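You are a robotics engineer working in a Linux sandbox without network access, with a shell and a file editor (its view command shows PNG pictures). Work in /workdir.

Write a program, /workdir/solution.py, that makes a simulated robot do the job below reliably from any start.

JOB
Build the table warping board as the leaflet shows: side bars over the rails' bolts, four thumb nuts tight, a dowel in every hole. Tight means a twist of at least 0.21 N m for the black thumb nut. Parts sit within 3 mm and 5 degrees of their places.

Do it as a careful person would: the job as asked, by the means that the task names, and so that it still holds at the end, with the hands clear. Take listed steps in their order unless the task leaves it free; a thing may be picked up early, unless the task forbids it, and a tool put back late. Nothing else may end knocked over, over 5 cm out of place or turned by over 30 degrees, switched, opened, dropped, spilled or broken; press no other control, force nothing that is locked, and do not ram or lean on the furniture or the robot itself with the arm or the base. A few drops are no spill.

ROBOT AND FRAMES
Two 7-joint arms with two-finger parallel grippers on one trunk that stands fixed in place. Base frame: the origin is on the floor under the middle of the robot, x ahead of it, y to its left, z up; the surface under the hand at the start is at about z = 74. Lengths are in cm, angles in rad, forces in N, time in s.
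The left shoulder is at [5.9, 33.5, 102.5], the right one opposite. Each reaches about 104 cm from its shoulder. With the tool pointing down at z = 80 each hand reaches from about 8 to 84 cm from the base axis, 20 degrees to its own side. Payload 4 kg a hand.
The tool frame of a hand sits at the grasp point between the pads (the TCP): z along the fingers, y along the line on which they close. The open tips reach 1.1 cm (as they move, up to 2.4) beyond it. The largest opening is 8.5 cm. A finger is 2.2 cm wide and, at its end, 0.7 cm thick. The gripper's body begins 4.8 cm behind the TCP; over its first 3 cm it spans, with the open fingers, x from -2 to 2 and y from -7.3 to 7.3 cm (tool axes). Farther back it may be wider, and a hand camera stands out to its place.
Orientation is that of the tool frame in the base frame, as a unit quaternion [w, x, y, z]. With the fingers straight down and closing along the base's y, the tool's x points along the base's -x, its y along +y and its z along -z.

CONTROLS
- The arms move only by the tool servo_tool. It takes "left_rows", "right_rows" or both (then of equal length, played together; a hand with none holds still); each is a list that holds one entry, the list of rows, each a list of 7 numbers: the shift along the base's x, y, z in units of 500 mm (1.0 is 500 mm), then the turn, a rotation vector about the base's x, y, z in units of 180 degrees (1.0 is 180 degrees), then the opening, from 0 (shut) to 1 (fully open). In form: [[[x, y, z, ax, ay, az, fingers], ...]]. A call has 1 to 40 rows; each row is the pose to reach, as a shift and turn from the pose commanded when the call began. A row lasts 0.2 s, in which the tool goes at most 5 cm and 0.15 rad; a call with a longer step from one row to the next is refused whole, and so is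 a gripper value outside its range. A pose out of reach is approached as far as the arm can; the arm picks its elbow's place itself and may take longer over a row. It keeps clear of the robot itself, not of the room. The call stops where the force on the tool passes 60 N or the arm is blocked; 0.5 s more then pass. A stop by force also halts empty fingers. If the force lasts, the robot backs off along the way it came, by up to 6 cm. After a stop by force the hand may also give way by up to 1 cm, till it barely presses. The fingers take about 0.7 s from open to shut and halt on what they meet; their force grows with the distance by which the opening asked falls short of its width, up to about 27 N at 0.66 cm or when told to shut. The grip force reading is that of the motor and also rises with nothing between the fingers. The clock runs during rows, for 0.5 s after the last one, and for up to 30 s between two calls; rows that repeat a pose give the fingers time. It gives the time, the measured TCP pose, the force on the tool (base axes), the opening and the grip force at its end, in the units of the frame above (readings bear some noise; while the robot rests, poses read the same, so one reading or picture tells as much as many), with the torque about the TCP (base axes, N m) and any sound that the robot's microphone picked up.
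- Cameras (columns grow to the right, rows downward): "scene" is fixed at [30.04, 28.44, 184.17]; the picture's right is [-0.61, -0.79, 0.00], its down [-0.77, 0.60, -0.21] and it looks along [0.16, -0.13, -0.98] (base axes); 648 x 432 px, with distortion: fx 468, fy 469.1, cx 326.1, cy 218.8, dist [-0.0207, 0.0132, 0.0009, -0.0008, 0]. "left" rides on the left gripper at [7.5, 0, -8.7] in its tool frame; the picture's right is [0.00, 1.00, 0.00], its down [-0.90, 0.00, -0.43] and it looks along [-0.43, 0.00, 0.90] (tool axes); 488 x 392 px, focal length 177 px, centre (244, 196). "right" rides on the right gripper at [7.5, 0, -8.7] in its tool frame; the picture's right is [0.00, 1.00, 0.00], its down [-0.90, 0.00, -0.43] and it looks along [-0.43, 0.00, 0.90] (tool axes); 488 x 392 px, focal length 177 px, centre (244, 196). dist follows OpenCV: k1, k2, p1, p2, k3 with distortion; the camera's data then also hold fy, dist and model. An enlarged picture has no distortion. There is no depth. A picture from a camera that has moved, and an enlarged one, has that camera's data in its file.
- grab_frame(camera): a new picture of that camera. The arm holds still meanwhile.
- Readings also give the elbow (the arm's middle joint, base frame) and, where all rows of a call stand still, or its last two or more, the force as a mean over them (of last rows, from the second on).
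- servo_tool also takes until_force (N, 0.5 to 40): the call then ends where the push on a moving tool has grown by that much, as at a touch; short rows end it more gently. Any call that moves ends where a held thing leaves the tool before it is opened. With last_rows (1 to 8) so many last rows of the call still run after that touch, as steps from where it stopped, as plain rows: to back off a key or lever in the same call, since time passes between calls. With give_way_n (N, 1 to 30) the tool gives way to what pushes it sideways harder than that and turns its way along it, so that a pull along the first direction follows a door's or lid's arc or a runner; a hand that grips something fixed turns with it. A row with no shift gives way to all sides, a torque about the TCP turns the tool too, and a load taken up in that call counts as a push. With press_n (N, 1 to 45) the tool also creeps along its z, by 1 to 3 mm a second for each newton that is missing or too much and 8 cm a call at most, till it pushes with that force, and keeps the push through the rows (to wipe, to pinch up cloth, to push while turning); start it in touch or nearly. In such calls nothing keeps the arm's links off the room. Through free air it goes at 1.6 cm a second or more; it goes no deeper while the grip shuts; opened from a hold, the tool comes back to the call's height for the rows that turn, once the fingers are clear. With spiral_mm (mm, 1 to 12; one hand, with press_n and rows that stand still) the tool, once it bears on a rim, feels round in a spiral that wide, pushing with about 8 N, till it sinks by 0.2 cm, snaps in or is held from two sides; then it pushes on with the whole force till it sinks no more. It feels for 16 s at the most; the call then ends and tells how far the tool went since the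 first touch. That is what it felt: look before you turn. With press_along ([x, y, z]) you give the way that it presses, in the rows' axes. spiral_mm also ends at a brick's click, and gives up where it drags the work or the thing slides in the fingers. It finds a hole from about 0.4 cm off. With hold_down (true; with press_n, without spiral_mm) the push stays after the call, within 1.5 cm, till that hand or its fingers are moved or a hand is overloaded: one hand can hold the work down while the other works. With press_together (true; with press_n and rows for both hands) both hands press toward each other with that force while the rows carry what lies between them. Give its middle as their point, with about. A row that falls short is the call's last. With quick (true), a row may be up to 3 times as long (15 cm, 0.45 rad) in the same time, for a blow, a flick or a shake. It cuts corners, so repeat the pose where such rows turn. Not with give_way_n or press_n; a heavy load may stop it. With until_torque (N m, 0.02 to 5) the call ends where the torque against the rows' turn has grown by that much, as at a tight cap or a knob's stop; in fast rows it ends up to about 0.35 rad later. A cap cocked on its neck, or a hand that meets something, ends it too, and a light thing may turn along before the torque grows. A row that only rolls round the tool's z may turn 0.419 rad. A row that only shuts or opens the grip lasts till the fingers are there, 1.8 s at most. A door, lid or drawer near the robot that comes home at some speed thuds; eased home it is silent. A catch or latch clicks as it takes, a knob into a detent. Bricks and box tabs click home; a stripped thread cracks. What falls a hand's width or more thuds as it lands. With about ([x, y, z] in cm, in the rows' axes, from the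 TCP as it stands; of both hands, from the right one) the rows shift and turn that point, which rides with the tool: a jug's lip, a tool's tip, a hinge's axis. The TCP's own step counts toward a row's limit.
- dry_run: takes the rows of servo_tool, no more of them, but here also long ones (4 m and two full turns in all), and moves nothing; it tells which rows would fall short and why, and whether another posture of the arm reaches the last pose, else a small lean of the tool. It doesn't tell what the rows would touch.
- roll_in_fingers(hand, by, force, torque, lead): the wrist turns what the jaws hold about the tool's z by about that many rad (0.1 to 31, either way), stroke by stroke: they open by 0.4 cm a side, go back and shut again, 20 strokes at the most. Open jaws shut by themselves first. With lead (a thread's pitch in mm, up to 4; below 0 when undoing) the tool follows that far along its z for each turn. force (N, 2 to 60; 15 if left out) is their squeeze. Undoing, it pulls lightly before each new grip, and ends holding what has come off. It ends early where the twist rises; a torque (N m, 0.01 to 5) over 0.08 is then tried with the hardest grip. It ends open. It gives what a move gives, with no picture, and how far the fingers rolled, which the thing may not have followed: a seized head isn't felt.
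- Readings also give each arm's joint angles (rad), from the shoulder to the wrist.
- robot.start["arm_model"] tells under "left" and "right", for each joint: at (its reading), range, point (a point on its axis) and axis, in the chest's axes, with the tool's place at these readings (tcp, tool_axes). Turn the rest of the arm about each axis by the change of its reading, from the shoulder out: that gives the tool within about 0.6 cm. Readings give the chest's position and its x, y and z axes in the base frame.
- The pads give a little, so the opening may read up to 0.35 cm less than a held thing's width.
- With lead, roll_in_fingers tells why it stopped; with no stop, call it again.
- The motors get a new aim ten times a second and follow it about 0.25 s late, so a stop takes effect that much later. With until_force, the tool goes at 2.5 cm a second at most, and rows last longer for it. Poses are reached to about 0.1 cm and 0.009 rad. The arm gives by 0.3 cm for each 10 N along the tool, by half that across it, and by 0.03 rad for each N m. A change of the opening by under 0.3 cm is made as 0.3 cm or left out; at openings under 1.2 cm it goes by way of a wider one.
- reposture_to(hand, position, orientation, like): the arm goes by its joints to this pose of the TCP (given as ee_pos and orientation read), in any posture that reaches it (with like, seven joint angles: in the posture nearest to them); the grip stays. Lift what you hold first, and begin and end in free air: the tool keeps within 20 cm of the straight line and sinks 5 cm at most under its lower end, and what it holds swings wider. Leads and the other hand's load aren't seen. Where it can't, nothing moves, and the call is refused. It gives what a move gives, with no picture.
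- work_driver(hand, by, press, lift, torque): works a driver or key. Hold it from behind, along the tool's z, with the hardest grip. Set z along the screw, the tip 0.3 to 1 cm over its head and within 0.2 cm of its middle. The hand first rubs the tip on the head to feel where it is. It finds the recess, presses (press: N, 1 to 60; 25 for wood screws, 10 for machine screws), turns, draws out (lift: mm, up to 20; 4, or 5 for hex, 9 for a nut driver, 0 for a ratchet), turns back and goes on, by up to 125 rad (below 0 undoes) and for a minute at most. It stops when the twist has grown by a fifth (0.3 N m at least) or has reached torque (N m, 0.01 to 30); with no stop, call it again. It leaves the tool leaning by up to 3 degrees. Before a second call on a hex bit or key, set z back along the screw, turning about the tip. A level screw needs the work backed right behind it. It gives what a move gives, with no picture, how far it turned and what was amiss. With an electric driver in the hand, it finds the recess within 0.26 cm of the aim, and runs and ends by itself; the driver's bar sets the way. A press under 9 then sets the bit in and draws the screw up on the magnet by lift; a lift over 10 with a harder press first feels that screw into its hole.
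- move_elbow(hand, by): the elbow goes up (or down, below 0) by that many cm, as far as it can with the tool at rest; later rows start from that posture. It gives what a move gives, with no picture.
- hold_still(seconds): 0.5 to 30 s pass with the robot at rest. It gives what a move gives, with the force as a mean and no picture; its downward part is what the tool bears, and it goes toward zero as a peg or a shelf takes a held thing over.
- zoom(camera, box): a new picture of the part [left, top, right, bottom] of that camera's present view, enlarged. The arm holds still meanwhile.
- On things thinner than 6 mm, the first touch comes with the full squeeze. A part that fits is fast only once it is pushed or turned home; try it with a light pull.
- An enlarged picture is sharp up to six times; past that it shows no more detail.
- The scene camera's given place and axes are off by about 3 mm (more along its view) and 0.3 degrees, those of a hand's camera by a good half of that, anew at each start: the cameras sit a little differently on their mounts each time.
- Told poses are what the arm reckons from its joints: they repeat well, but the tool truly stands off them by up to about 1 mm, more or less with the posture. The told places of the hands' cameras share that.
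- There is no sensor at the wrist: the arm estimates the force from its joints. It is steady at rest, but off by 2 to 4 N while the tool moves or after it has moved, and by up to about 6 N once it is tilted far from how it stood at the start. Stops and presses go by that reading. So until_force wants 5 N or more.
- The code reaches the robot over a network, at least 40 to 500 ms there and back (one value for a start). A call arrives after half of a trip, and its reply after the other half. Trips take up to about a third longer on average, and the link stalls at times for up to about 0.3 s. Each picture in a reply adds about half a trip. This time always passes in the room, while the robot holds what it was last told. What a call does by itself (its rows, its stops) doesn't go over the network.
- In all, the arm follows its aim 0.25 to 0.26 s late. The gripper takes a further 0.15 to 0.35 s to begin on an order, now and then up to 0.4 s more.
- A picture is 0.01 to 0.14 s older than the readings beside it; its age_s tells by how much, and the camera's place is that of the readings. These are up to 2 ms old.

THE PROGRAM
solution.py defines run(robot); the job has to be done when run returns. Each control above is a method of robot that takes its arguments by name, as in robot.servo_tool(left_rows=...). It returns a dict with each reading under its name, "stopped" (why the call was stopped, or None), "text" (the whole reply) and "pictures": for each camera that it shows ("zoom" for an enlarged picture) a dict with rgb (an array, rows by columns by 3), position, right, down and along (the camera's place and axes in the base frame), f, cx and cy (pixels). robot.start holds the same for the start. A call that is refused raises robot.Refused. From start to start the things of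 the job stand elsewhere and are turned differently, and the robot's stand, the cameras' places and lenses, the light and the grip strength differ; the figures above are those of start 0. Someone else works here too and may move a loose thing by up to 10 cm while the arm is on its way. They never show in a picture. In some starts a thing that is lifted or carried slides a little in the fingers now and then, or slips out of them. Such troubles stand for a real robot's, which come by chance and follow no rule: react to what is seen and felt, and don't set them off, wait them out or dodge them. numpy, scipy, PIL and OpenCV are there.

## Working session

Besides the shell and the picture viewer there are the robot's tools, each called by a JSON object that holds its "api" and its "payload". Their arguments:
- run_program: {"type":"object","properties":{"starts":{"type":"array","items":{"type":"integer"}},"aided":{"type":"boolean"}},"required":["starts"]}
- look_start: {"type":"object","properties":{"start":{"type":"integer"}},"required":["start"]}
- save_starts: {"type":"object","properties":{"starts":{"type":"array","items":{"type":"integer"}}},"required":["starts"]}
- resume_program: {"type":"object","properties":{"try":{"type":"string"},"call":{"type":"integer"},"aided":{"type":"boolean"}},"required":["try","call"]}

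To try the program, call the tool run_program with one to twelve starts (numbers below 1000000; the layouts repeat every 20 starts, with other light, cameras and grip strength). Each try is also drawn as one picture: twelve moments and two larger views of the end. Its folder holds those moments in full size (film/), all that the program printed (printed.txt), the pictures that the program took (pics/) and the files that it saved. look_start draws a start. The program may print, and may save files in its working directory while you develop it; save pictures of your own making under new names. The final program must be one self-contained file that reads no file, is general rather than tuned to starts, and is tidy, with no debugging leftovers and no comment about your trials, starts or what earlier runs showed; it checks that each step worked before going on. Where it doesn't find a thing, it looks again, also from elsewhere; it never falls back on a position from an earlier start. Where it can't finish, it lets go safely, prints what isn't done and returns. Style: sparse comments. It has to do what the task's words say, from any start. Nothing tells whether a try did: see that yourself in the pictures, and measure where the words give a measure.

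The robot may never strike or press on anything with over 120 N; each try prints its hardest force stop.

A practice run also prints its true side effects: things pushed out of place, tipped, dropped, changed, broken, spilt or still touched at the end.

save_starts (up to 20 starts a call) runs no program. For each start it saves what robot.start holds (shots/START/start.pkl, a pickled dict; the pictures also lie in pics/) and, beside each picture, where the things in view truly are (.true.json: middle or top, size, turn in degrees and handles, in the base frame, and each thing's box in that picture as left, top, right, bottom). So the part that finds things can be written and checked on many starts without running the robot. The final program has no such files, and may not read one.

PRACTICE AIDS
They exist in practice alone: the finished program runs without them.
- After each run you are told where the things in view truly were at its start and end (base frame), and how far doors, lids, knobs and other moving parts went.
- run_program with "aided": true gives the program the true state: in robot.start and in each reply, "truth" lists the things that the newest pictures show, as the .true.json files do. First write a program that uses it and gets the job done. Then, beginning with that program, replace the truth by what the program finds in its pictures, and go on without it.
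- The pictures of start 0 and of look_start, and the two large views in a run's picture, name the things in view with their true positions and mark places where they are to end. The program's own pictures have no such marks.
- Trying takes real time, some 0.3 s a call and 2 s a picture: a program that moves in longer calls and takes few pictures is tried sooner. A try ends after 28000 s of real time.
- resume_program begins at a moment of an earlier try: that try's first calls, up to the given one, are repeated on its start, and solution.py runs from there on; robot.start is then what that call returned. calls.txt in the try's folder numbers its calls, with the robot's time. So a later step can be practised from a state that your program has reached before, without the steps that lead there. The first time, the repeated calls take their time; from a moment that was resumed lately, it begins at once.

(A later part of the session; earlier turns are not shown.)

```bash
cd /workdir && cat src/j_dowels.py
```

```text
DOWEL_GAP, STEEPEST_HAND = 2.8, 0.97
RAIL_HOLES, BAR_HOLES = ([(name, k) for name in names for k in range(len(SHAPES[name].holes))]
                         for names in (("head", "foot"), ("left", "right")))


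def holding_upright(held, foot, yaw):
    """The tool pose that stands a dowel, given by its ends in the tool's frame, on a point."""
    axis = normalised(held[1] - held[0])
    angles = yaw, np.arcsin(axis[0]), np.arctan2(axis[1], -axis[2])
    return np.r_[foot - tool_axes(angles) @ held[0], angles]


def tips_of(pose):
    return pose[:3] + tip_depth(2 * DOWEL_RADIUS) * tool_axes(pose[3:])[:, 2]


class DowelWork:
    """Takes the dowels from the rack to the holes, and picks up those that fall."""

    def __init__(self, bench):
        self.bench, self.beams = bench, bench.beams
        self.filled, self.hole, self.fallen = [], RAIL_HOLES[0], None
        self.missed, self.tried = np.zeros((0, 3)), []
        self.skins = {opening: hand_skin(opening) for opening in (DOWEL_GAP, 1.9, 0)}

    def fill_all(self):
        self.bench.follow_frame()
        for group in (RAIL_HOLES, BAR_HOLES):
            for _ in group:
                attempt(lambda: self.fill([hole for hole in group if hole not in self.filled]), self.recover, 10)

    def recover(self):
        """Takes stock of the frame and the rack, and looks for a dowel that is in neither."""
        bench = self.bench
        place = min(bench.arms, key=lambda arm: arm.pos[2]).pos
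        bench.let_go()
        bench.follow_frame()
        if self.hole not in self.filled:
            point = self.hole_point(self.hole)
            self.note_if_filled(point, bench.around(point + 4 * UP, 20, 8))
        bench.scan_rack(bench.rack_body.mean(0))
        bench.rack = bench.rack[np.sum(cdist(bench.rack, self.missed) < 0.7, 1) < 2]
        lacking = len(RAIL_HOLES + BAR_HOLES) - len(self.filled) - len(bench.rack)
        self.fallen = self.find_fallen(place) if lacking > 0 else None
        if lacking > 0 and self.fallen is None and not len(bench.rack):
            bench.find_rack()

    def hole_point(self, hole):
        return self.beams[hole[0]](SHAPES[hole[0]].holes[hole[1]])

    def note_if_filled(self, point, views):
        """Whether the pictures show a dowel seated in the present hole."""
        top = point + (DOWEL_LENGTH - HOLE_DEPTH) * UP
        ends, shown = fit_dowel(views, upright(top), 0.15, 0.02)
        log("stands", ends[1] - top, ends[0] - upright(top)[0], shown)
        if shown[0] > 0.6 and shown[2] > 0.35 and np.linalg.norm(ends[1] - top) < 0.6:
            self.filled.append(self.hole)
            self.bench.standing = np.vstack([self.bench.standing, top])
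        return self.hole in self.filled

    def fill(self, holes):
        """Sets a dowel into one of these holes."""
        if holes:
            arm, held, self.hole, yaw = (self.take_from_rack if self.fallen is None else self.take_fallen)(holes)
            self.fallen = None
            point = self.insert(arm, held, self.hole_point(self.hole), yaw)
            if not self.note_if_filled(point, [arm.look([point, point + 9 * UP], 2.0)]):
                raise Trouble("the dowel does not stand in its hole")

    def standing_pose(self, arm, held, foot, other=None):
        """A pose clear of all else with the dowel upright on a point, to go with another pose; or None."""
        if abs(holding_upright(held, foot, 0)[4]) > STEEPEST_HAND:
            return None
        obstacles = self.bench.obstacles()
        obstacles = obstacles[apart(obstacles, foot) > 1.5]
        for turn in sorted(np.linspace(-2.2, 2.2, 23), key=abs):
            pose = holding_upright(held, foot, arm.easy_yaw(foot) + turn)
            if (arm.can_work(pose, pose[2] + 6) and (other is None or arm.can_turn(other, pose))
                    and clearance(self.skins[DOWEL_GAP], tips_of(pose), pose[3:], obstacles) > 0.4 + abs(pose[4])):
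                return pose
        return None

    def take_from_rack(self, holes):
        """Draws the nearest dowel that can be brought to the first hole; gives arm, hold, hole and a yaw for it."""
        bench, point = self.bench, self.hole_point(holes[0])
        for pitch, arm in itertools.product((0, 0.15, -0.15, 0.3, -0.3, 0.45, 0.6), bench.arms[::-1]):
            held = upright(GRASP_DEPTH * UP, DOWEL_LENGTH) @ tool_axes((0, pitch, 0)) + 0.9 * UP
            end = self.standing_pose(arm, held, point - HOLE_DEPTH * UP)
            for top in bench.rack[np.argsort(apart(bench.rack, point))] if end is not None else ():
                start = self.standing_pose(arm, held, top - DOWEL_LENGTH * UP, end)
                if start is not None:
                    log("DOWEL", arm.side, top, np.degrees(start[3:5]), np.degrees(end[3]))
                    return arm, self.draw(arm, top, start), holes[0], end[3]
        raise Trouble("no dowel can be brought to a hole")

    def draw(self, arm, top, grasp):
        bench = self.bench
        arm.go(grasp + [0, 0, 5.5, 0, 0, 0], CLEAR_HEIGHT, opening=DOWEL_GAP)
        views = [arm.look(upright(top), 2.5)]
        ends, shown = fit_dowel(views, upright(top), (0.3, 0.3, 0.03), 0.05, pale=True)
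        log("in rack", ends[1] - top, ends[0] - upright(top)[0], shown, dowel_scores(views, ends[None], 0.12, False)[0])
        if max(shown[0], dowel_scores(views, ends[None], 0.12, False)[0, 0]) < 0.3 or shown[2] < 0.5:
            self.missed = np.vstack([self.missed, top])
            raise Trouble("the dowel has moved")
        grasp[:2] += (ends[1] - top)[:2]
        arm.go(grasp + [0, 0, 3.6, 0, 0, 0], speed=8)
        if arm.lower(grasp[2], speed=2.5, force=8) > 0.4:
            raise Trouble("something is in the way at a dowel")
        held = self.grip(arm, upright(ends[1], DOWEL_LENGTH))
        bench.rack = bench.rack[apart(bench.rack, top) > 1.5]
        arm.rise(HOLE_DEPTH + 1.0, speed=5)
        return held

    def grip(self, arm, ends):
        arm.grip(0)
        arm.check_hold(2 * DOWEL_RADIUS, "dowel")
        return arm.hand.inverse()(ends) * [1, 0, 1]

    def see(self, arm, held):
        """Where the dowel now sits in the fingers."""
        views = [arm.look(arm.hand(held), 2.5)]
        ends, shown = fit_dowel(views, arm.hand(held), (0.12, 0.05, 0.6), (0.005, 0.06), arm.axes[:, 1])
        log("in hand", *(arm.hand.inverse()(ends) - held), shown)
        if shown[0] < 0.45:
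            raise Trouble("the dowel cannot be made out in the fingers")
        return arm.hand.inverse()(ends)

    def carry(self, arm, held, end):
        self.bench.carry(arm, np.linspace(*held, 8) + [[[0.5, 0, 0]], [[-0.5, 0, 0]]], detours(arm.aim, end))

    def insert(self, arm, held, point, yaw):
        """Carries the dowel to a hole and pushes it home; gives the place of the hole."""
        def above(gap, aside=0.0):
            return holding_upright(held, point + gap * UP + aside, yaw)

        inward = normalised(self.beams["head"]([0, -12, THICK]) - point)
        for count in range(4):
            # The dowel shows best against the bare table inside the frame.
            poses = [above(0, distance * inward) for distance in (7, 5, 3, 0)]
            self.carry(arm, held, max(poses, key=arm.at_ease))
            held = self.see(arm, held)
            self.carry(arm, held, above(1.5, unit(yaw)))
            arm.go(above(1.5, unit(yaw)), speed=8)
            view = arm.look(point, 3.0)
            dark = np.log(np.maximum(wood_light(blurred(view.rgb, 1.0)), 0) + 6)
            seen, share = fit_circle(view, dark, point, HOLE_RADIUS, 1.5)
            log("hole", seen - point, share)
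            if share < 0.4:
                raise Trouble("the hole is not where it was")
            point = seen
            arm.settle(above(0.4), [held[0]], 0.05, speed=8)
            home = above(-HOLE_DEPTH)[2]
            arm.lower(home - 0.8, speed=2.0)
            log("dowel down", arm.pos[2] - home)
            if arm.pos[2] > home + 1.2 and count:
                arm.move(press_n=8, spiral_mm=4, press_along=[0, 0, -1], rest=2)
                log("spiral", arm.pos[2] - home)
            if arm.pos[2] < home + 1.2:
                arm.lower(home - 0.8, speed=1.5, force=12)
                log("pushed", arm.pos[2] - home)
                arm.grip(DOWEL_GAP)
                arm.rise(5.5)
                return point
            arm.rise(1.5, speed=4)
        raise Trouble("the dowel does not go into its hole")

    def find_fallen(self, near):
        """The ends of a dowel that lies or leans somewhere, or None."""
        for place in (near, *(LOOKOUTS[np.argsort(apart(LOOKOUTS, near))] + [6, 0])):
            centre = at_height(place, TABLE + 1)
            for guess in spot_fallen_dowels(self.bench.around(centre, 29, 19), centre, 19)[:2]:
                ends = self.examine(guess, 0.4)[0]
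                if ends is not None:
                    return ends
        return None

    def examine(self, guess, shift):
        """The ends of a fallen dowel from close by (None if it is not there), and all that is around it."""
        views = self.bench.around(guess.mean(0), 16.5, 9)
        ends, shown = fit_dowel(views, guess, shift, 0.05, pale=True)
        log("fallen", *ends, shown)
        grid = plane_grid(at_height(ends.mean(0), TABLE + BOARD), 8.5, 0.4)
        raised = ~np.any([bare_table(view, grid, 1.5) for view in views], 0)
        raised &= apart(grid[:, :, None], np.linspace(*ends, 30)).min(-1) > DOWEL_RADIUS + 0.3
        around = np.vstack([self.bench.obstacles(), cylinders(grid[raised], 0.2)])
        return ends if shown.prod() > 0.35 and abs(ends[1, 2] - ends[0, 2]) < 10.5 else None, around

    def grasps(self, ends, around):
        """Ways to take a dowel that lies or leans, best first: arm, opening, pose and its ends in the hand."""
        options = []
        for far, near in (ends, ends[::-1]):
            axis = normalised(near - far)
            yaw = np.arctan2(axis[1], axis[0])
            under = np.cross(unit(yaw + PI / 2), axis)
            for pitch, offset, depth, opening in itertools.product(
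                    (0.9, 0.78, 0.65, 0.5, 0.3, 0), (1.3, 2.3, 4.5, 7), (0.9, 0.48), (DOWEL_GAP, 1.9)):
                axes = tool_axes((yaw, pitch, 0))
                tips = near - offset * axis + depth * under + 1.1 * axes[:, 0]
                if tips[2] - 1.1 * axes[2, 0] < TABLE - 0.1 or -offset * axis @ axes[:, 2] > 4.5:
                    continue
                gap = clearance(self.skins[opening], tips, (yaw, pitch, 0), around, -0.1)
                for arm in self.bench.arms if gap > 0.1 else ():
                    pose = np.r_[tips - tip_depth(2 * DOWEL_RADIUS) * axes[:, 2], arm.yaw_near(tips, yaw), pitch, 0]
                    if arm.can_work(pose, CLEAR_HEIGHT):
                        worth = (4 * min(gap, 0.5) + depth + 0.5 * opening - 0.1 * offset - abs(pitch - 0.75)
                                 - 5 * arm.effort(pose) - 2 * sum(np.abs(pose - bad).max() < 0.6 for bad in self.tried))
                        options.append((worth, arm, opening, pose, (np.array([far, near]) - pose[:3]) @ axes))
        return [option[1:] for option in sorted(options, key=lambda option: -option[0])]

    def to_hole(self, options, holes):
        """The first of these grasps with which the dowel can be set into a hole, that hole and a yaw; or None."""
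        for option, hole in itertools.product(options, holes):
            arm, _, start, held = option
            end = self.standing_pose(arm, held, self.hole_point(hole) - HOLE_DEPTH * UP, start)
            if end is not None:
                return option, hole, end[3]
        return None

    def to_middle(self, options, holes):
        """A grasp and a pose that lay the dowel inside the frame so that it can go on to a hole; or None."""
        obstacles, head = self.bench.obstacles(), self.beams["head"]
        for along, turn in itertools.product((0, -5, 5), (0, 0.5, -0.5, 1.0, -1.0, PI / 2)):
            ends = head([along, -12, DOWEL_RADIUS] + np.outer([-0.5, 0.5], DOWEL_LENGTH * unit(turn)))
            if self.to_hole(self.grasps(ends, obstacles), holes):
                for option, (far, near) in itertools.product(options, (ends, ends[::-1])):
                    arm, opening, start, held = option
                    axis = held[1] - held[0]
                    angles = arm.yaw_near(near, np.arctan2(*(near - far)[1::-1])), np.arctan2(-axis[2], -axis[0]), 0
                    pose = np.r_[far - tool_axes(angles) @ held[0], angles]
                    if (abs(angles[1]) < STEEPEST_HAND and arm.can_work(pose, CLEAR_HEIGHT) and arm.can_turn(start, pose)
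                            and clearance(self.skins[opening], tips_of(pose), angles, obstacles) > 0.5):
                        return option, pose
        return None

    def take_fallen(self, holes):
        """Grips the fallen dowel so that it can be stood in a hole; it is first moved where that takes room."""
        for _ in range(8):
            ends, around = self.examine(self.fallen, 0.8)
            if ends is None:
                raise Trouble("the fallen dowel has moved")
            options = self.grasps(ends, around)
            if found := self.to_hole(options, holes):
                option, hole, yaw = found
                log("to hole", option[0].side, *option[1:3], hole, np.degrees(yaw))
                return option[0], self.pick_up(*option), hole, yaw
            if found := options and self.to_middle(options, holes):
                option, pose = found
                log("to middle", option[0].side, *option[1:3], pose)
                arm, held = option[0], self.pick_up(*option)
                self.carry(arm, held, pose)
                arm.lower(pose[2] - 0.3)
                self.fallen = arm.hand(held)
                arm.grip(DOWEL_GAP)
                arm.rise(3)
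            else:
                self.fallen = self.drag(ends, around)
        raise Trouble("the fallen dowel cannot be got at")

    def pick_up(self, arm, opening, pose, held):
        self.tried.append(pose)
        ends = Pose(pose[:3], tool_axes(pose[3:]))(held)
        arm.go(pose + [0, 0, 2.5, 0, 0, 0], CLEAR_HEIGHT, opening=opening, speed=12)
        found, shown = fit_dowel([arm.look(ends, 2.0)], ends, (0.1, 0.3, 0.1), (0.03, 0.005), arm.axes[:, 1], True)
        log("lies", *(found - ends), shown)
        if shown[0] < 0.35:
            raise Trouble("the fallen dowel has moved")
        pose = pose + np.r_[(found - ends)[1] @ arm.axes[:, 1] * arm.axes[:, 1], 0, 0, 0]
        arm.go(pose + [0, 0, 1.5, 0, 0, 0], speed=5)
        left = arm.lower(pose[2] - 0.1, speed=1.2)
        log("at fallen", left)
        if left > 0.55:
            raise Trouble("something is in the way at the fallen dowel")
        held = self.grip(arm, ends)
        arm.rise(1.5, speed=4)
        return held

    def drag(self, ends, around):
        """Rolls or slides a dowel toward more room with the shut fingertips on top of it; gives its new ends."""
        axis = normalised((ends[1] - ends[0]) * [1, 1, 0])
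        side, spine, options = np.cross(UP, axis), np.linspace(*ends, 12), []
        moves = [(sign * side, lead, 2 * (1.0 - lead), 0.5) for sign in (-1, 1) for lead in (0, 0.35, 0.7)]
        moves += [(sign * axis, 0, stroke, 1.0) for sign in (-1, 1) for stroke in (4, 8, 12)]
        for (way, lead, stroke, share), spot, flip, arm in itertools.product(moves, (6, 3, 8), (-1, 1), self.bench.arms):
            tips = spine[spot] + lead * way + DOWEL_RADIUS * UP
            angles = arm.yaw_near(tips, np.arctan2(*(flip * side)[1::-1])), 0, 0
            pose = np.r_[tips + tip_depth(0) * UP, angles]
            room = room_at(spine + share * stroke * way, around, 0.3)
            if room.min() > 0.35 and arm.can_work(pose, CLEAR_HEIGHT) and all(
                    clearance(self.skins[0], tips + k * stroke * way, angles, around) > 0.05 for k in (0, 0.5, 1)):
                worth = min(np.sort(room)[-3], 2.6) - 0.02 * stroke - 0.01 * abs(spot - 6) - 0.3 * arm.effort(pose)
                options.append((worth, arm, pose, stroke * way, share))
        if not options:
            raise Trouble("the fallen dowel cannot be got at")
        _, arm, pose, stroke, share = max(options, key=lambda option: option[0])
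        log("drag", arm.side, pose, stroke)
        arm.go(pose + [0, 0, 1.2, 0, 0, 0], CLEAR_HEIGHT, opening=0, speed=12)
        arm.lower(pose[2] - 0.5, speed=1.0)
        arm.move(arm.aim[:3] + stroke, speed=2, until_force=20)
        arm.rise(3, speed=4)
        return ends + share * stroke
```

```bash
cd /workdir && cat src/a_core.py src/a_image.py
```

```text
"""Builds the table warping board: rails, side bars, thumb nuts, dowels. Lengths in cm, angles in rad."""
import itertools

import cv2
import numpy as np
from scipy import ndimage
from scipy.optimize import least_squares
from scipy.spatial.distance import cdist
from scipy.spatial.transform import Rotation

PI = np.pi
UP = np.array([0.0, 0.0, 1.0])
FULL_OPENING = 8.5
UPPER_ARM, FOREARM, WRIST_LENGTH = 42.1, 31.4, 31.0
PARKING = {"left": (32, 60, 108), "right": (34, -45, 108)}
EASY_POSTURE = [0.0, 0.2, 0.0, 1.6, 0.0, 1.3, 0.0]
CAMERA_PLACE = np.array([7.5, 0.0, -8.8])
CAMERA_AXES = Rotation.from_euler("y", -0.4445).as_matrix() @ np.array([[0, -1, 0], [1, 0, 0], [0, 0, 1.0]])


class Trouble(Exception):
    """A step did not work out as it should."""


def wrap(angle, period=2 * PI):
    return (angle + period / 2) % period - period / 2


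def unit(angle):
    return np.array([np.cos(angle), np.sin(angle), 0.0])


def normalised(vectors):
    return vectors / np.maximum(np.linalg.norm(vectors, axis=-1, keepdims=True), 1e-9)


def about_z(angle):
    return Rotation.from_euler("z", angle).as_matrix()


def at_height(point, z):
    return np.array([point[0], point[1], z], float)


def tool_axes(angles):
    """Axes of a tool that points down at angles (yaw, pitch, roll) = 0."""
    return Rotation.from_euler("ZYX", angles).as_matrix() @ np.diag([-1.0, 1.0, -1.0])


def tool_angles(axes, near_yaw):
    yaw, pitch, roll = Rotation.from_matrix(axes @ np.diag([-1.0, 1.0, -1.0])).as_euler("ZYX")
    return np.array([near_yaw + wrap(yaw - near_yaw), pitch, roll])


def circle(count):
    return np.array([unit(angle) for angle in np.linspace(0, 2 * PI, count, endpoint=False)])


def plane_grid(centre, half, step):
    """Points of a level patch; rows run along x and columns along y."""
    half = np.broadcast_to(half, 2)
    x, y = np.meshgrid(*(np.arange(-h, h + 1e-6, step) for h in half), indexing="ij")
    return np.stack([x, y, 0 * x], -1) + centre


def apart(a, b):
    """Level distance."""
    return np.linalg.norm(np.asarray(a)[..., :2] - np.asarray(b)[..., :2], axis=-1)


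def tip_depth(opening):
    """How far the fingertips reach beyond the TCP."""
    return np.interp(opening, [2.0, 3.4, 4.6, 6.0, 8.5], [2.41, 2.3, 2.16, 1.9, 1.07])


def facing(point, distance, angles, ahead=1.5):
    """The tool pose that has the point that far beyond the TCP and a little toward the camera."""
    return np.r_[point - tool_axes(angles) @ [ahead, 0, distance], angles]


class Pose:
    def __init__(self, pos, axes):
        self.pos, self.axes = np.array(pos, float), np.array(axes, float)

    @classmethod
    def flat(cls, pos, yaw):
        return cls(pos, about_z(yaw))

    def __call__(self, points):
        return self.pos + np.asarray(points, float) @ self.axes.T

    def __mul__(self, other):
        return Pose(self(other.pos), self.axes @ other.axes)

    def inverse(self):
        return Pose(-self.pos @ self.axes, self.axes.T)

    def nudged(self, change):
        return self * Pose(change[:3], Rotation.from_rotvec(change[3:]).as_matrix())

    @property
    def yaw(self):
        return np.arctan2(self.axes[1, 0], self.axes[0, 0])

    @property
    def tilt(self):
        return np.arccos(min(abs(self.axes[2, 2]), 1.0))


class View:
    """A picture of a hand camera with the tool pose that it was taken from."""

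    def __init__(self, picture, tcp, mount):
        self.rgb = np.asarray(picture["rgb"], np.float32)
        self.f = picture["f"]
        self.centre = np.array([picture["cx"], picture["cy"]])
        left, _, right = np.linalg.svd(np.stack([picture[k] for k in ("right", "down", "along")], 1))
        self.tool = left @ right @ CAMERA_AXES.T
        self.tcp = np.array(tcp, float)
        self.set_mount(mount)

    def set_mount(self, mount):
        self.origin = self.tcp + self.tool @ (CAMERA_PLACE + mount[:3])
        self.axes = self.tool @ Rotation.from_rotvec(mount[3:]).as_matrix() @ CAMERA_AXES

    def project(self, points):
        local = (np.asarray(points, float) - self.origin) @ self.axes
        return self.centre + self.f * local[..., :2] / np.maximum(local[..., 2:], 1e-3)

    def rays(self, pixels):
        flat = (np.asarray(pixels, float) - self.centre) / self.f
        return np.concatenate([flat, np.ones_like(flat[..., :1])], -1) @ self.axes.T

    def on_plane(self, pixels, z):
        rays = self.rays(pixels)
        return self.origin + rays * ((z - self.origin[2]) / rays[..., 2])[..., None]

    def sample(self, points, image=None):
        """Colours where the points fall in the picture; NaN outside it."""
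        pixels = (self.project(points) - 0.5).astype(np.float32)
        image = self.rgb if image is None else image
        return cv2.remap(image, pixels[..., 0], pixels[..., 1], cv2.INTER_LINEAR, borderValue=(np.nan,) * 4)

    def in_front(self, points):
        """Whether the points lie in the part of the picture that the gripper leaves free."""
        local = (points - self.origin) @ self.axes
        return local[..., 1] < 0.13 * local[..., 2]

    def patch(self, z, step, half=45):
        """A level grid over what the picture shows."""
        width, height = self.rgb.shape[1::-1]
        return plane_grid(self.on_plane([width / 2, height / 3], z), min(half * 200 / self.f + 4, half), step)


class Arm:
    def __init__(self, robot, side):
        self.robot, self.side = robot, side
        model = robot.start["arm_model"][side]
        self.shoulder = np.array(robot.start["chest position"]) + np.array(model["point"][1])
        self.partner, self.calibrated = None, False
        self.roll_sign = -np.sign(np.dot(model["axis"][6], model["tool_axes"][2]))
        self.lens = robot.start["pictures"].get(side) or robot.grab_frame(camera=side)["pictures"][side]
        self.mount = np.zeros(6)
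        self.read(robot.start, anew=True)
        self.opening = min(self.width, FULL_OPENING)
        self.adopt()

    def read(self, reply, anew=False):
        self.pos = np.array(reply[self.side + "_ee_pos"], float)
        w, x, y, z = reply[self.side + "_orientation"]
        self.axes = Rotation.from_quat([x, y, z, w]).as_matrix()
        self.width = reply[self.side + "_gripper_width"]
        self.joints = np.array(reply[self.side + "_joint angles"], float)
        near_yaw = self.easy_yaw(self.pos) + self.roll_sign * self.joints[6] if anew else self.angles[0]
        self.angles = tool_angles(self.axes, near_yaw)
        self.reply = reply

    def adopt(self, share=1.0):
        """Draws the reckoned command toward the measured pose."""
        if share == 1.0:
            self.aim = np.r_[self.pos, self.angles]
        else:
            self.aim = self.aim + share * (np.r_[self.pos, self.angles] - self.aim)

    def easy_yaw(self, point):
        """The yaw at which the last joint is in the middle of its range."""
        return PI + np.arctan2(point[1] - self.shoulder[1], point[0] - self.shoulder[0])

    def yaw_near(self, point, yaw, period=2 * PI):
        easy = self.easy_yaw(point)
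        return easy + wrap(yaw - easy, period)

    def reach_margin(self, point, angles=(0, 0, 0)):
        wrist = np.asarray(point, float) - WRIST_LENGTH * tool_axes(angles)[:, 2]
        span = np.linalg.norm(wrist - self.shoulder, axis=-1)
        return np.minimum(span - 24.5, 72.0 - span)

    def at_ease(self, pose):
        """Whether a pose is in reach with the elbow up, and the wrist bent down and off its stops."""
        axes = tool_axes(pose[3:])
        way = pose[:3] - WRIST_LENGTH * axes[:, 2] - self.shoulder
        span = np.linalg.norm(way)
        if not 24.8 < span < 71.7:
            return False
        dip = np.arccos((span ** 2 + FOREARM ** 2 - UPPER_ARM ** 2) / (2 * FOREARM * span)) - np.arcsin(way[2] / span)
        along, _, over = Rotation.from_euler("ZY", [np.arctan2(way[1], way[0]), dip]).as_matrix().T @ axes
        return over[2] < -0.2 and along[2] > -0.32 and abs(np.arctan2(along[1], along[0])) < 2.6

    def can_work(self, pose, height):
        """Whether the arm can come down to a pose from that height, clear of the trunk and of its partner."""
        wrist = pose[:3] - WRIST_LENGTH * tool_axes(pose[3:])[:, 2]
        return (abs(pose[3] - self.easy_yaw(pose)) < 2.3 and wrist[0] > 15
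                and apart(wrist, PARKING[self.partner.side]) > 15
                and self.at_ease(pose) and self.at_ease(np.r_[pose[:2], height, pose[3:]]))

    def can_turn(self, start, end):
        """Whether the wrist stays at ease between two tilted poses."""
        return max(abs(start[4]), abs(end[4])) < 0.35 or all(map(self.at_ease, np.linspace(start, end, 7)[1:-1]))

    def effort(self, pose):
        """Small where the wrist is at ease and the hand on its own side."""
        return 0.03 * abs(pose[3] - self.easy_yaw(pose)) + 0.005 * abs(pose[1] - self.shoulder[1])

    def pose_for(self, goal, held, near_yaw=None):
        """The pose that brings a held thing to its goal."""
        hand = goal * held.inverse()
        return np.r_[hand.pos, tool_angles(hand.axes, self.aim[3] if near_yaw is None else near_yaw)]

    def pose(self, pos=None, yaw=None, pitch=None, roll=None):
        pose = self.aim.copy()
        if pos is not None:
            pose[:3] = pos
        if yaw is not None:
            pose[3:] = yaw, 0.0, 0.0
        if pitch is not None:
            pose[4] = pitch
        if roll is not None:
            pose[5] = roll
        return pose

    def play(self, poses, **options):
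        """One servo call through the poses, one a row."""
        start = tool_axes(self.aim[3:])
        rows = [[*((pose[:3] - self.aim[:3]) / 50),
                 *(Rotation.from_matrix(tool_axes(pose[3:]) @ start.T).as_rotvec() / PI),
                 self.opening / FULL_OPENING] for pose in poses]
        reply = self.robot.servo_tool(**{self.side + "_rows": [np.array(rows).tolist()]}, **options)
        self.read(reply)
        self.aim = np.array(poses[-1], float)
        miss = np.r_[self.pos, self.angles] - self.aim
        arrived = not reply["stopped"] and np.linalg.norm(miss[:3]) < 0.6 and np.abs(miss[3:]).max() < 0.06
        self.adopt(0.15 if arrived and "press_n" not in options else 1.0)
        return arrived

    def follow(self, waypoints, speed=18.0, opening=None, rest=0, **options):
        """Straight legs through the waypoints; tells whether the last one was reached."""
        if opening is not None:
            self.opening = float(np.clip(opening, 0, FULL_OPENING))
        poses, last = [], self.aim
        for target in waypoints:
            step = target - last
            count = max(np.linalg.norm(step[:3]) / (0.2 * speed), np.abs(step[3:]).sum() / 0.14, 1)
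            count = int(np.ceil(count - 1e-6))
            poses += [last + step * (k + 1) / count for k in range(count)]
            last = target
        poses += [last] * rest
        while poses:
            count = 1
            while (count < min(40, len(poses)) and np.abs(poses[count][:3] - self.aim[:3]).max() < 48
                   and np.abs(poses[count][3:] - self.aim[3:]).sum() < 3.0):
                count += 1
            if not self.play(poses[:count], **options):
                return False
            poses = poses[count:]
        return True

    def move(self, pos=None, yaw=None, pitch=None, roll=None, **options):
        return self.follow([self.pose(pos, yaw, pitch, roll)], **options)

    def settle(self, target, points=((0, 0, 0),), tolerance=0.04, **options):
        """Comes at a pose afresh until friction leaves these points of the tool's frame close to their places."""
        self.go(target, **options)
        wanted = Pose(target[:3], tool_axes(target[3:]))(points)
        for count in range(8):
            if apart(self.hand(points), wanted).max() < tolerance * (1 + count / 6):
                break
            aim = self.aim + 0.3 * (target - np.r_[self.pos, self.angles])
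            self.play([aim + [0.2, 0.2, 0.4, 0.03, 0, 0]] * 2 + [aim])
        log("settled", count, apart(self.hand(points), wanted).max().round(3))

    def route(self, target, height):
        """Up to the height, across and down."""
        start, end = self.aim.copy(), target.copy()
        start[2], end[2] = max(start[2], height), max(end[2], height)
        return [b for a, b in zip((self.aim, start, end), (start, end, target)) if np.abs(b - a).max() > 1e-6] or [target]

    def unwind(self):
        """Takes the joints back to an easy posture, high over the table."""
        place = np.array([40, self.shoulder[1], 112])
        for _ in range(4):
            relief = -0.1 * self.roll_sign * self.joints[6]
            yaw = self.aim[3] + self.easy_yaw(place) - self.easy_yaw(self.pos) + 4 * relief
            if self.follow(self.route(self.pose(place, yaw), 96)):
                break
            self.follow([self.aim + [0, 0, 0.5, relief, 0, 0]])
        self.read(self.robot.reposture_to(hand=self.side, position=place.tolist(), orientation=[0, 1, 0, 0],
                                          like=EASY_POSTURE), anew=True)
        self.adopt()
        log("unwound", self.joints)

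    def fly(self, target, height, **options):
        """Goes to a pose by way of a height; where its joints have wound up, the arm first takes them back."""
        shoulder, wrist, bend = np.abs(self.joints[[0, 2]]).max(), abs(self.joints[4]), self.joints[5]
        if height and not self.holds and (shoulder > 1.9 or wrist > 1.6 or bend < 0.15):
            self.unwind()
        arrived = self.follow(self.route(target, height), **options)
        if height and not arrived and not self.reply["stopped"] and self.at_ease(target):
            self.unwind()
            arrived = self.follow(self.route(target, height), **options)
        return arrived

    def park(self):
        place = PARKING[self.side]
        if np.linalg.norm(self.pos - place) > 6:
            self.fly(self.pose(place, PI), 100)
        if np.linalg.norm(self.pos - place) > 10:
            raise Trouble(f"the {self.side} arm cannot get out of the way")

    def travel(self, target, height, **options):
        """Only one arm works at a time."""
        self.partner.park()
        return self.fly(target, height, **options)

    def grip(self, opening):
        self.move(opening=opening)

    @property
    def hand(self):
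        return Pose(self.pos, self.axes)

    @property
    def holds(self):
        return self.width > self.opening + 0.5

    def go(self, target, height=0.0, **options):
        if not self.travel(target, height, **options):
            raise Trouble(f"the {self.side} hand did not get where it should ({self.reply['stopped'] or 'out of reach'})")

    def lower(self, place, speed=1.5, force=6):
        """Goes down to a place or height unless a touch stops it twice in one spot; gives the height that is left."""
        place = at_height(self.aim, place) if np.isscalar(place) else place
        for _ in range(4):
            before = self.pos[2]
            if self.move(place, speed=speed, until_force=force) or before - self.pos[2] < 0.12:
                break
        return self.pos[2] - place[2]

    def rise(self, by, **options):
        return self.move(self.aim[:3] + by * UP, **{"speed": 8, **options})

    def check_hold(self, width, name):
        if abs(self.width - width) > 0.4 or "left the tool" in (self.reply.get("stopped") or ""):
            raise Trouble(f"the {name} is not in the fingers")

    def viewpoint(self, point, distance, yaw=None, ahead=1.5):
        """The most upright pose within reach that has the point in plain view, that far beyond the TCP."""
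        yaw = self.easy_yaw(point) if yaw is None else yaw
        poses = [facing(point, distance, (yaw, pitch, 0), ahead) for pitch in (0, 0.15, -0.15, 0.3, -0.3, 0.45, 0.6)]
        return max(poses, key=lambda pose: min(self.reach_margin(pose[:3], pose[3:]), 0.5))

    def look(self, points=None, margin=0.0):
        """A picture, enlarged around the points where they are given."""
        if points is None:
            return View(self.robot.grab_frame(camera=self.side)["pictures"][self.side], self.pos, self.mount)
        points = (np.reshape(points, (-1, 1, 3)) + margin * circle(8)).reshape(-1, 3)
        local = (self.hand.inverse()(points) - CAMERA_PLACE) @ CAMERA_AXES
        pixels = [self.lens["cx"], self.lens["cy"]] + self.lens["f"] * local[:, :2] / np.maximum(local[:, 2:], 1.0)
        half = np.array(self.lens["rgb"].shape[1::-1]) / 2
        low, high = np.clip(pixels.min(0), 0, 2 * half), np.clip(pixels.max(0), 0, 2 * half)
        size = half * np.clip(np.max((high - low) / (2 * half)), 1 / 6, 0.99)
        middle = np.clip((low + high) / 2, size, 2 * half - size)
        reply = self.robot.zoom(camera=self.side, box=np.r_[middle - size, middle + size].tolist())
        return View(reply["pictures"]["zoom"], self.pos, self.mount)


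def blurred(image, sigma):
    return cv2.GaussianBlur(image, (0, 0), sigma)


def brightness(rgb):
    return np.log(rgb.mean(-1) + 6)


def redness(rgb):
    return np.log((rgb[..., 0] + 4) / (rgb[..., 1] + 4))


def greenness(rgb):
    """High on the table, near zero on grey things, whatever the colour cast."""
    return np.log((rgb[..., 1] + 4) ** 2 / ((rgb[..., 0] + 4) * (rgb[..., 2] + 4)))


def wood_light(rgb):
    """Highest on the upper faces of the rails and bars."""
    return rgb[..., 0] - 0.6 * rgb[..., 1]


def tint(rgb):
    """Colour as brightness and two hues, scaled so that 1 is a clear difference."""
    return np.stack([brightness(rgb) / 0.25, redness(rgb) / 0.14, greenness(rgb) / 0.22], -1)


def pick_pixels(image, pixels):
    pixels = (pixels - 0.5).astype(np.float32)
    return cv2.remap(image, pixels[..., 0], pixels[..., 1], cv2.INTER_LINEAR, borderMode=cv2.BORDER_REPLICATE)


def outline(view, skin, pitch):
    """Points on the outline of a convex body and their outward directions in the picture."""
    pixels = view.project(skin)
    hull = cv2.convexHull(pixels.astype(np.float32), returnPoints=False).ravel()
    points, normals = [], []
    for a, b in zip(hull, np.roll(hull, -1)):
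        count = int(np.linalg.norm(skin[b] - skin[a]) / pitch) + 1
        points += [skin[a] + (k + 0.5) / count * (skin[b] - skin[a]) for k in range(count)]
        side = pixels[b] - pixels[a]
        normals += [np.array([side[1], -side[0]]) / (np.linalg.norm(side) + 1e-9)] * count
    return np.array(points), np.array(normals)


def ring_mean(image, inner, outer):
    size = int(np.ceil(outer))
    distance = np.hypot(*np.mgrid[-size:size + 1, -size:size + 1])
    kernel = ((distance >= inner) & (distance <= outer)).astype(np.float32)
    return cv2.filter2D(image.astype(np.float32), -1, kernel / kernel.sum())


def shifted_round(image, radius, count):
    """For each cell, the values on a circle around it."""
    return np.stack([np.roll(image, np.round(radius * way[:2]).astype(int), (0, 1)) for way in circle(count)])


def peaks(image, threshold, spacing):
    cells = np.argwhere((image == ndimage.maximum_filter(image, spacing)) & (image > threshold))
    return tuple(cells[np.argsort(-image[tuple(cells.T)])].T)


def summit(values, offsets):
    """Where each row of values peaks, and whether that is a true peak."""
    best = 1 + values[:, 1:-1].argmax(1)
    before, top, after = (values[np.arange(len(best)), best + k] for k in (-1, 0, 1))
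    shift = np.clip(0.5 * (before - after) / np.minimum(before - 2 * top + after, -1e-6), -0.5, 0.5)
    return offsets[best] + shift * (offsets[1] - offsets[0]), top >= np.maximum(before, after)


def slopes(profiles, offsets, blur):
    sigma = max(blur / (offsets[1] - offsets[0]), 1)
    return ndimage.gaussian_filter1d(np.nan_to_num(profiles), sigma, 1, order=1, mode="nearest")


def steepest(profiles, offsets, blur):
    """Where each profile rises most steeply, and whether that can be trusted."""
    found, good = summit(slopes(profiles, offsets, blur), offsets)
    return found, good & np.isfinite(profiles).all(1)


def soften(errors):
    """Keeps stray edge points from pulling a fit."""
    return np.sign(errors) * np.sqrt(np.log1p(errors ** 2))


def fit_circle(view, image, centre, radius, search):
    """The level circle near the centre where the image rises going outward, and the share of it that shows."""
    pixel = np.linalg.norm(view.origin - centre) / view.f
    around = circle(40)
    spots = plane_grid(centre, search, 0.06).reshape(-1, 1, 3)
    inner, outer = (view.sample(spots + (radius + gap) * around, image) for gap in (-0.1, 0.1))
    rise = np.nan_to_num(outer - inner)
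    centre = spots[np.argmax(np.clip(rise, None, np.percentile(rise, 97)).mean(1)), 0]
    for reach in (0.16, 0.1):
        offsets = np.linspace(-1, 1, 31) * (reach + pixel)
        profiles = view.sample(centre + around[:, None] * (radius + offsets)[:, None], image)
        found, good = steepest(profiles, offsets, 1.2 * pixel)
        good &= profiles[:, -6:].mean(1) - profiles[:, :6].mean(1) > 0.08
        ways = np.c_[around[:, :2], np.ones(40)][good]
        fit = least_squares(lambda v: np.r_[soften((ways @ v - found[good]) / 0.03), v / [1, 1, 0.02]], np.zeros(3))
        centre = centre + [*fit.x[:2], 0]
    return centre, np.sum(np.abs(ways @ fit.x - found[good]) < 0.03 + 0.5 * pixel) / 40


def colour_steps(colours, pixels, normals, offsets):
    """How sharply the colour changes along the normals."""
    profiles = pick_pixels(colours, pixels[:, None] + offsets[:, None] * normals[:, None])
    return np.linalg.norm(slopes(profiles, offsets, 1.3), axis=-1) / (offsets[1] - offsets[0])


def fit_body(views, edges, start, freedom, reaches, change=(0,) * 6):
    """Refines a pose by the colour steps along edges(view, pose); freedom is the expected size of its errors.

    Each of several views may be a little off. Also gives the least share of the edges that a view bears out."""
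    freedom = np.r_[freedom, np.full(2 * len(views), 0.04 if len(views) > 1 else 0.0005)]
    pose, change = start.nudged(change), np.r_[change, np.zeros(2 * len(views))]
    colours = [tint(blurred(view.rgb, 0.8)) for view in views]
    for reach in reaches:
        seen = []
        for view, image, shift in zip(views, colours, change[6:].reshape(-1, 2)):
            points, normals = edges(view, pose)
            scale = view.f / np.linalg.norm(view.origin - points.mean(0))
            pixels = view.project(points) + scale * shift
            offsets = np.linspace(-1, 1, 41) * (reach * scale + 1.5)
            steps = colour_steps(image, pixels, normals, offsets)
            found, good = summit(steps, offsets)
            good &= steps.max(1) > 0.08
            seen.append((view, pose.inverse()(points), normals, pixels + found[:, None] * normals, scale, good))

        def errors(values):
            trial, shifts = start.nudged(values[:6]), values[6:].reshape(-1, 2)
            return [np.sum(((view.project(trial(points)) - pixels) / scale + shift) * normals, 1)[good]
                    for (view, points, normals, pixels, scale, good), shift in zip(seen, shifts)]

        change = least_squares(lambda v: np.r_[soften(np.concatenate(errors(v)) / (0.3 * reach)), v / freedom],
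                               change, x_scale=freedom, max_nfev=25).x
        pose = start.nudged(change[:6])
    return pose, min(np.sum(np.abs(error) < 0.06) / len(entry[1]) for entry, error in zip(seen, errors(change)))
```

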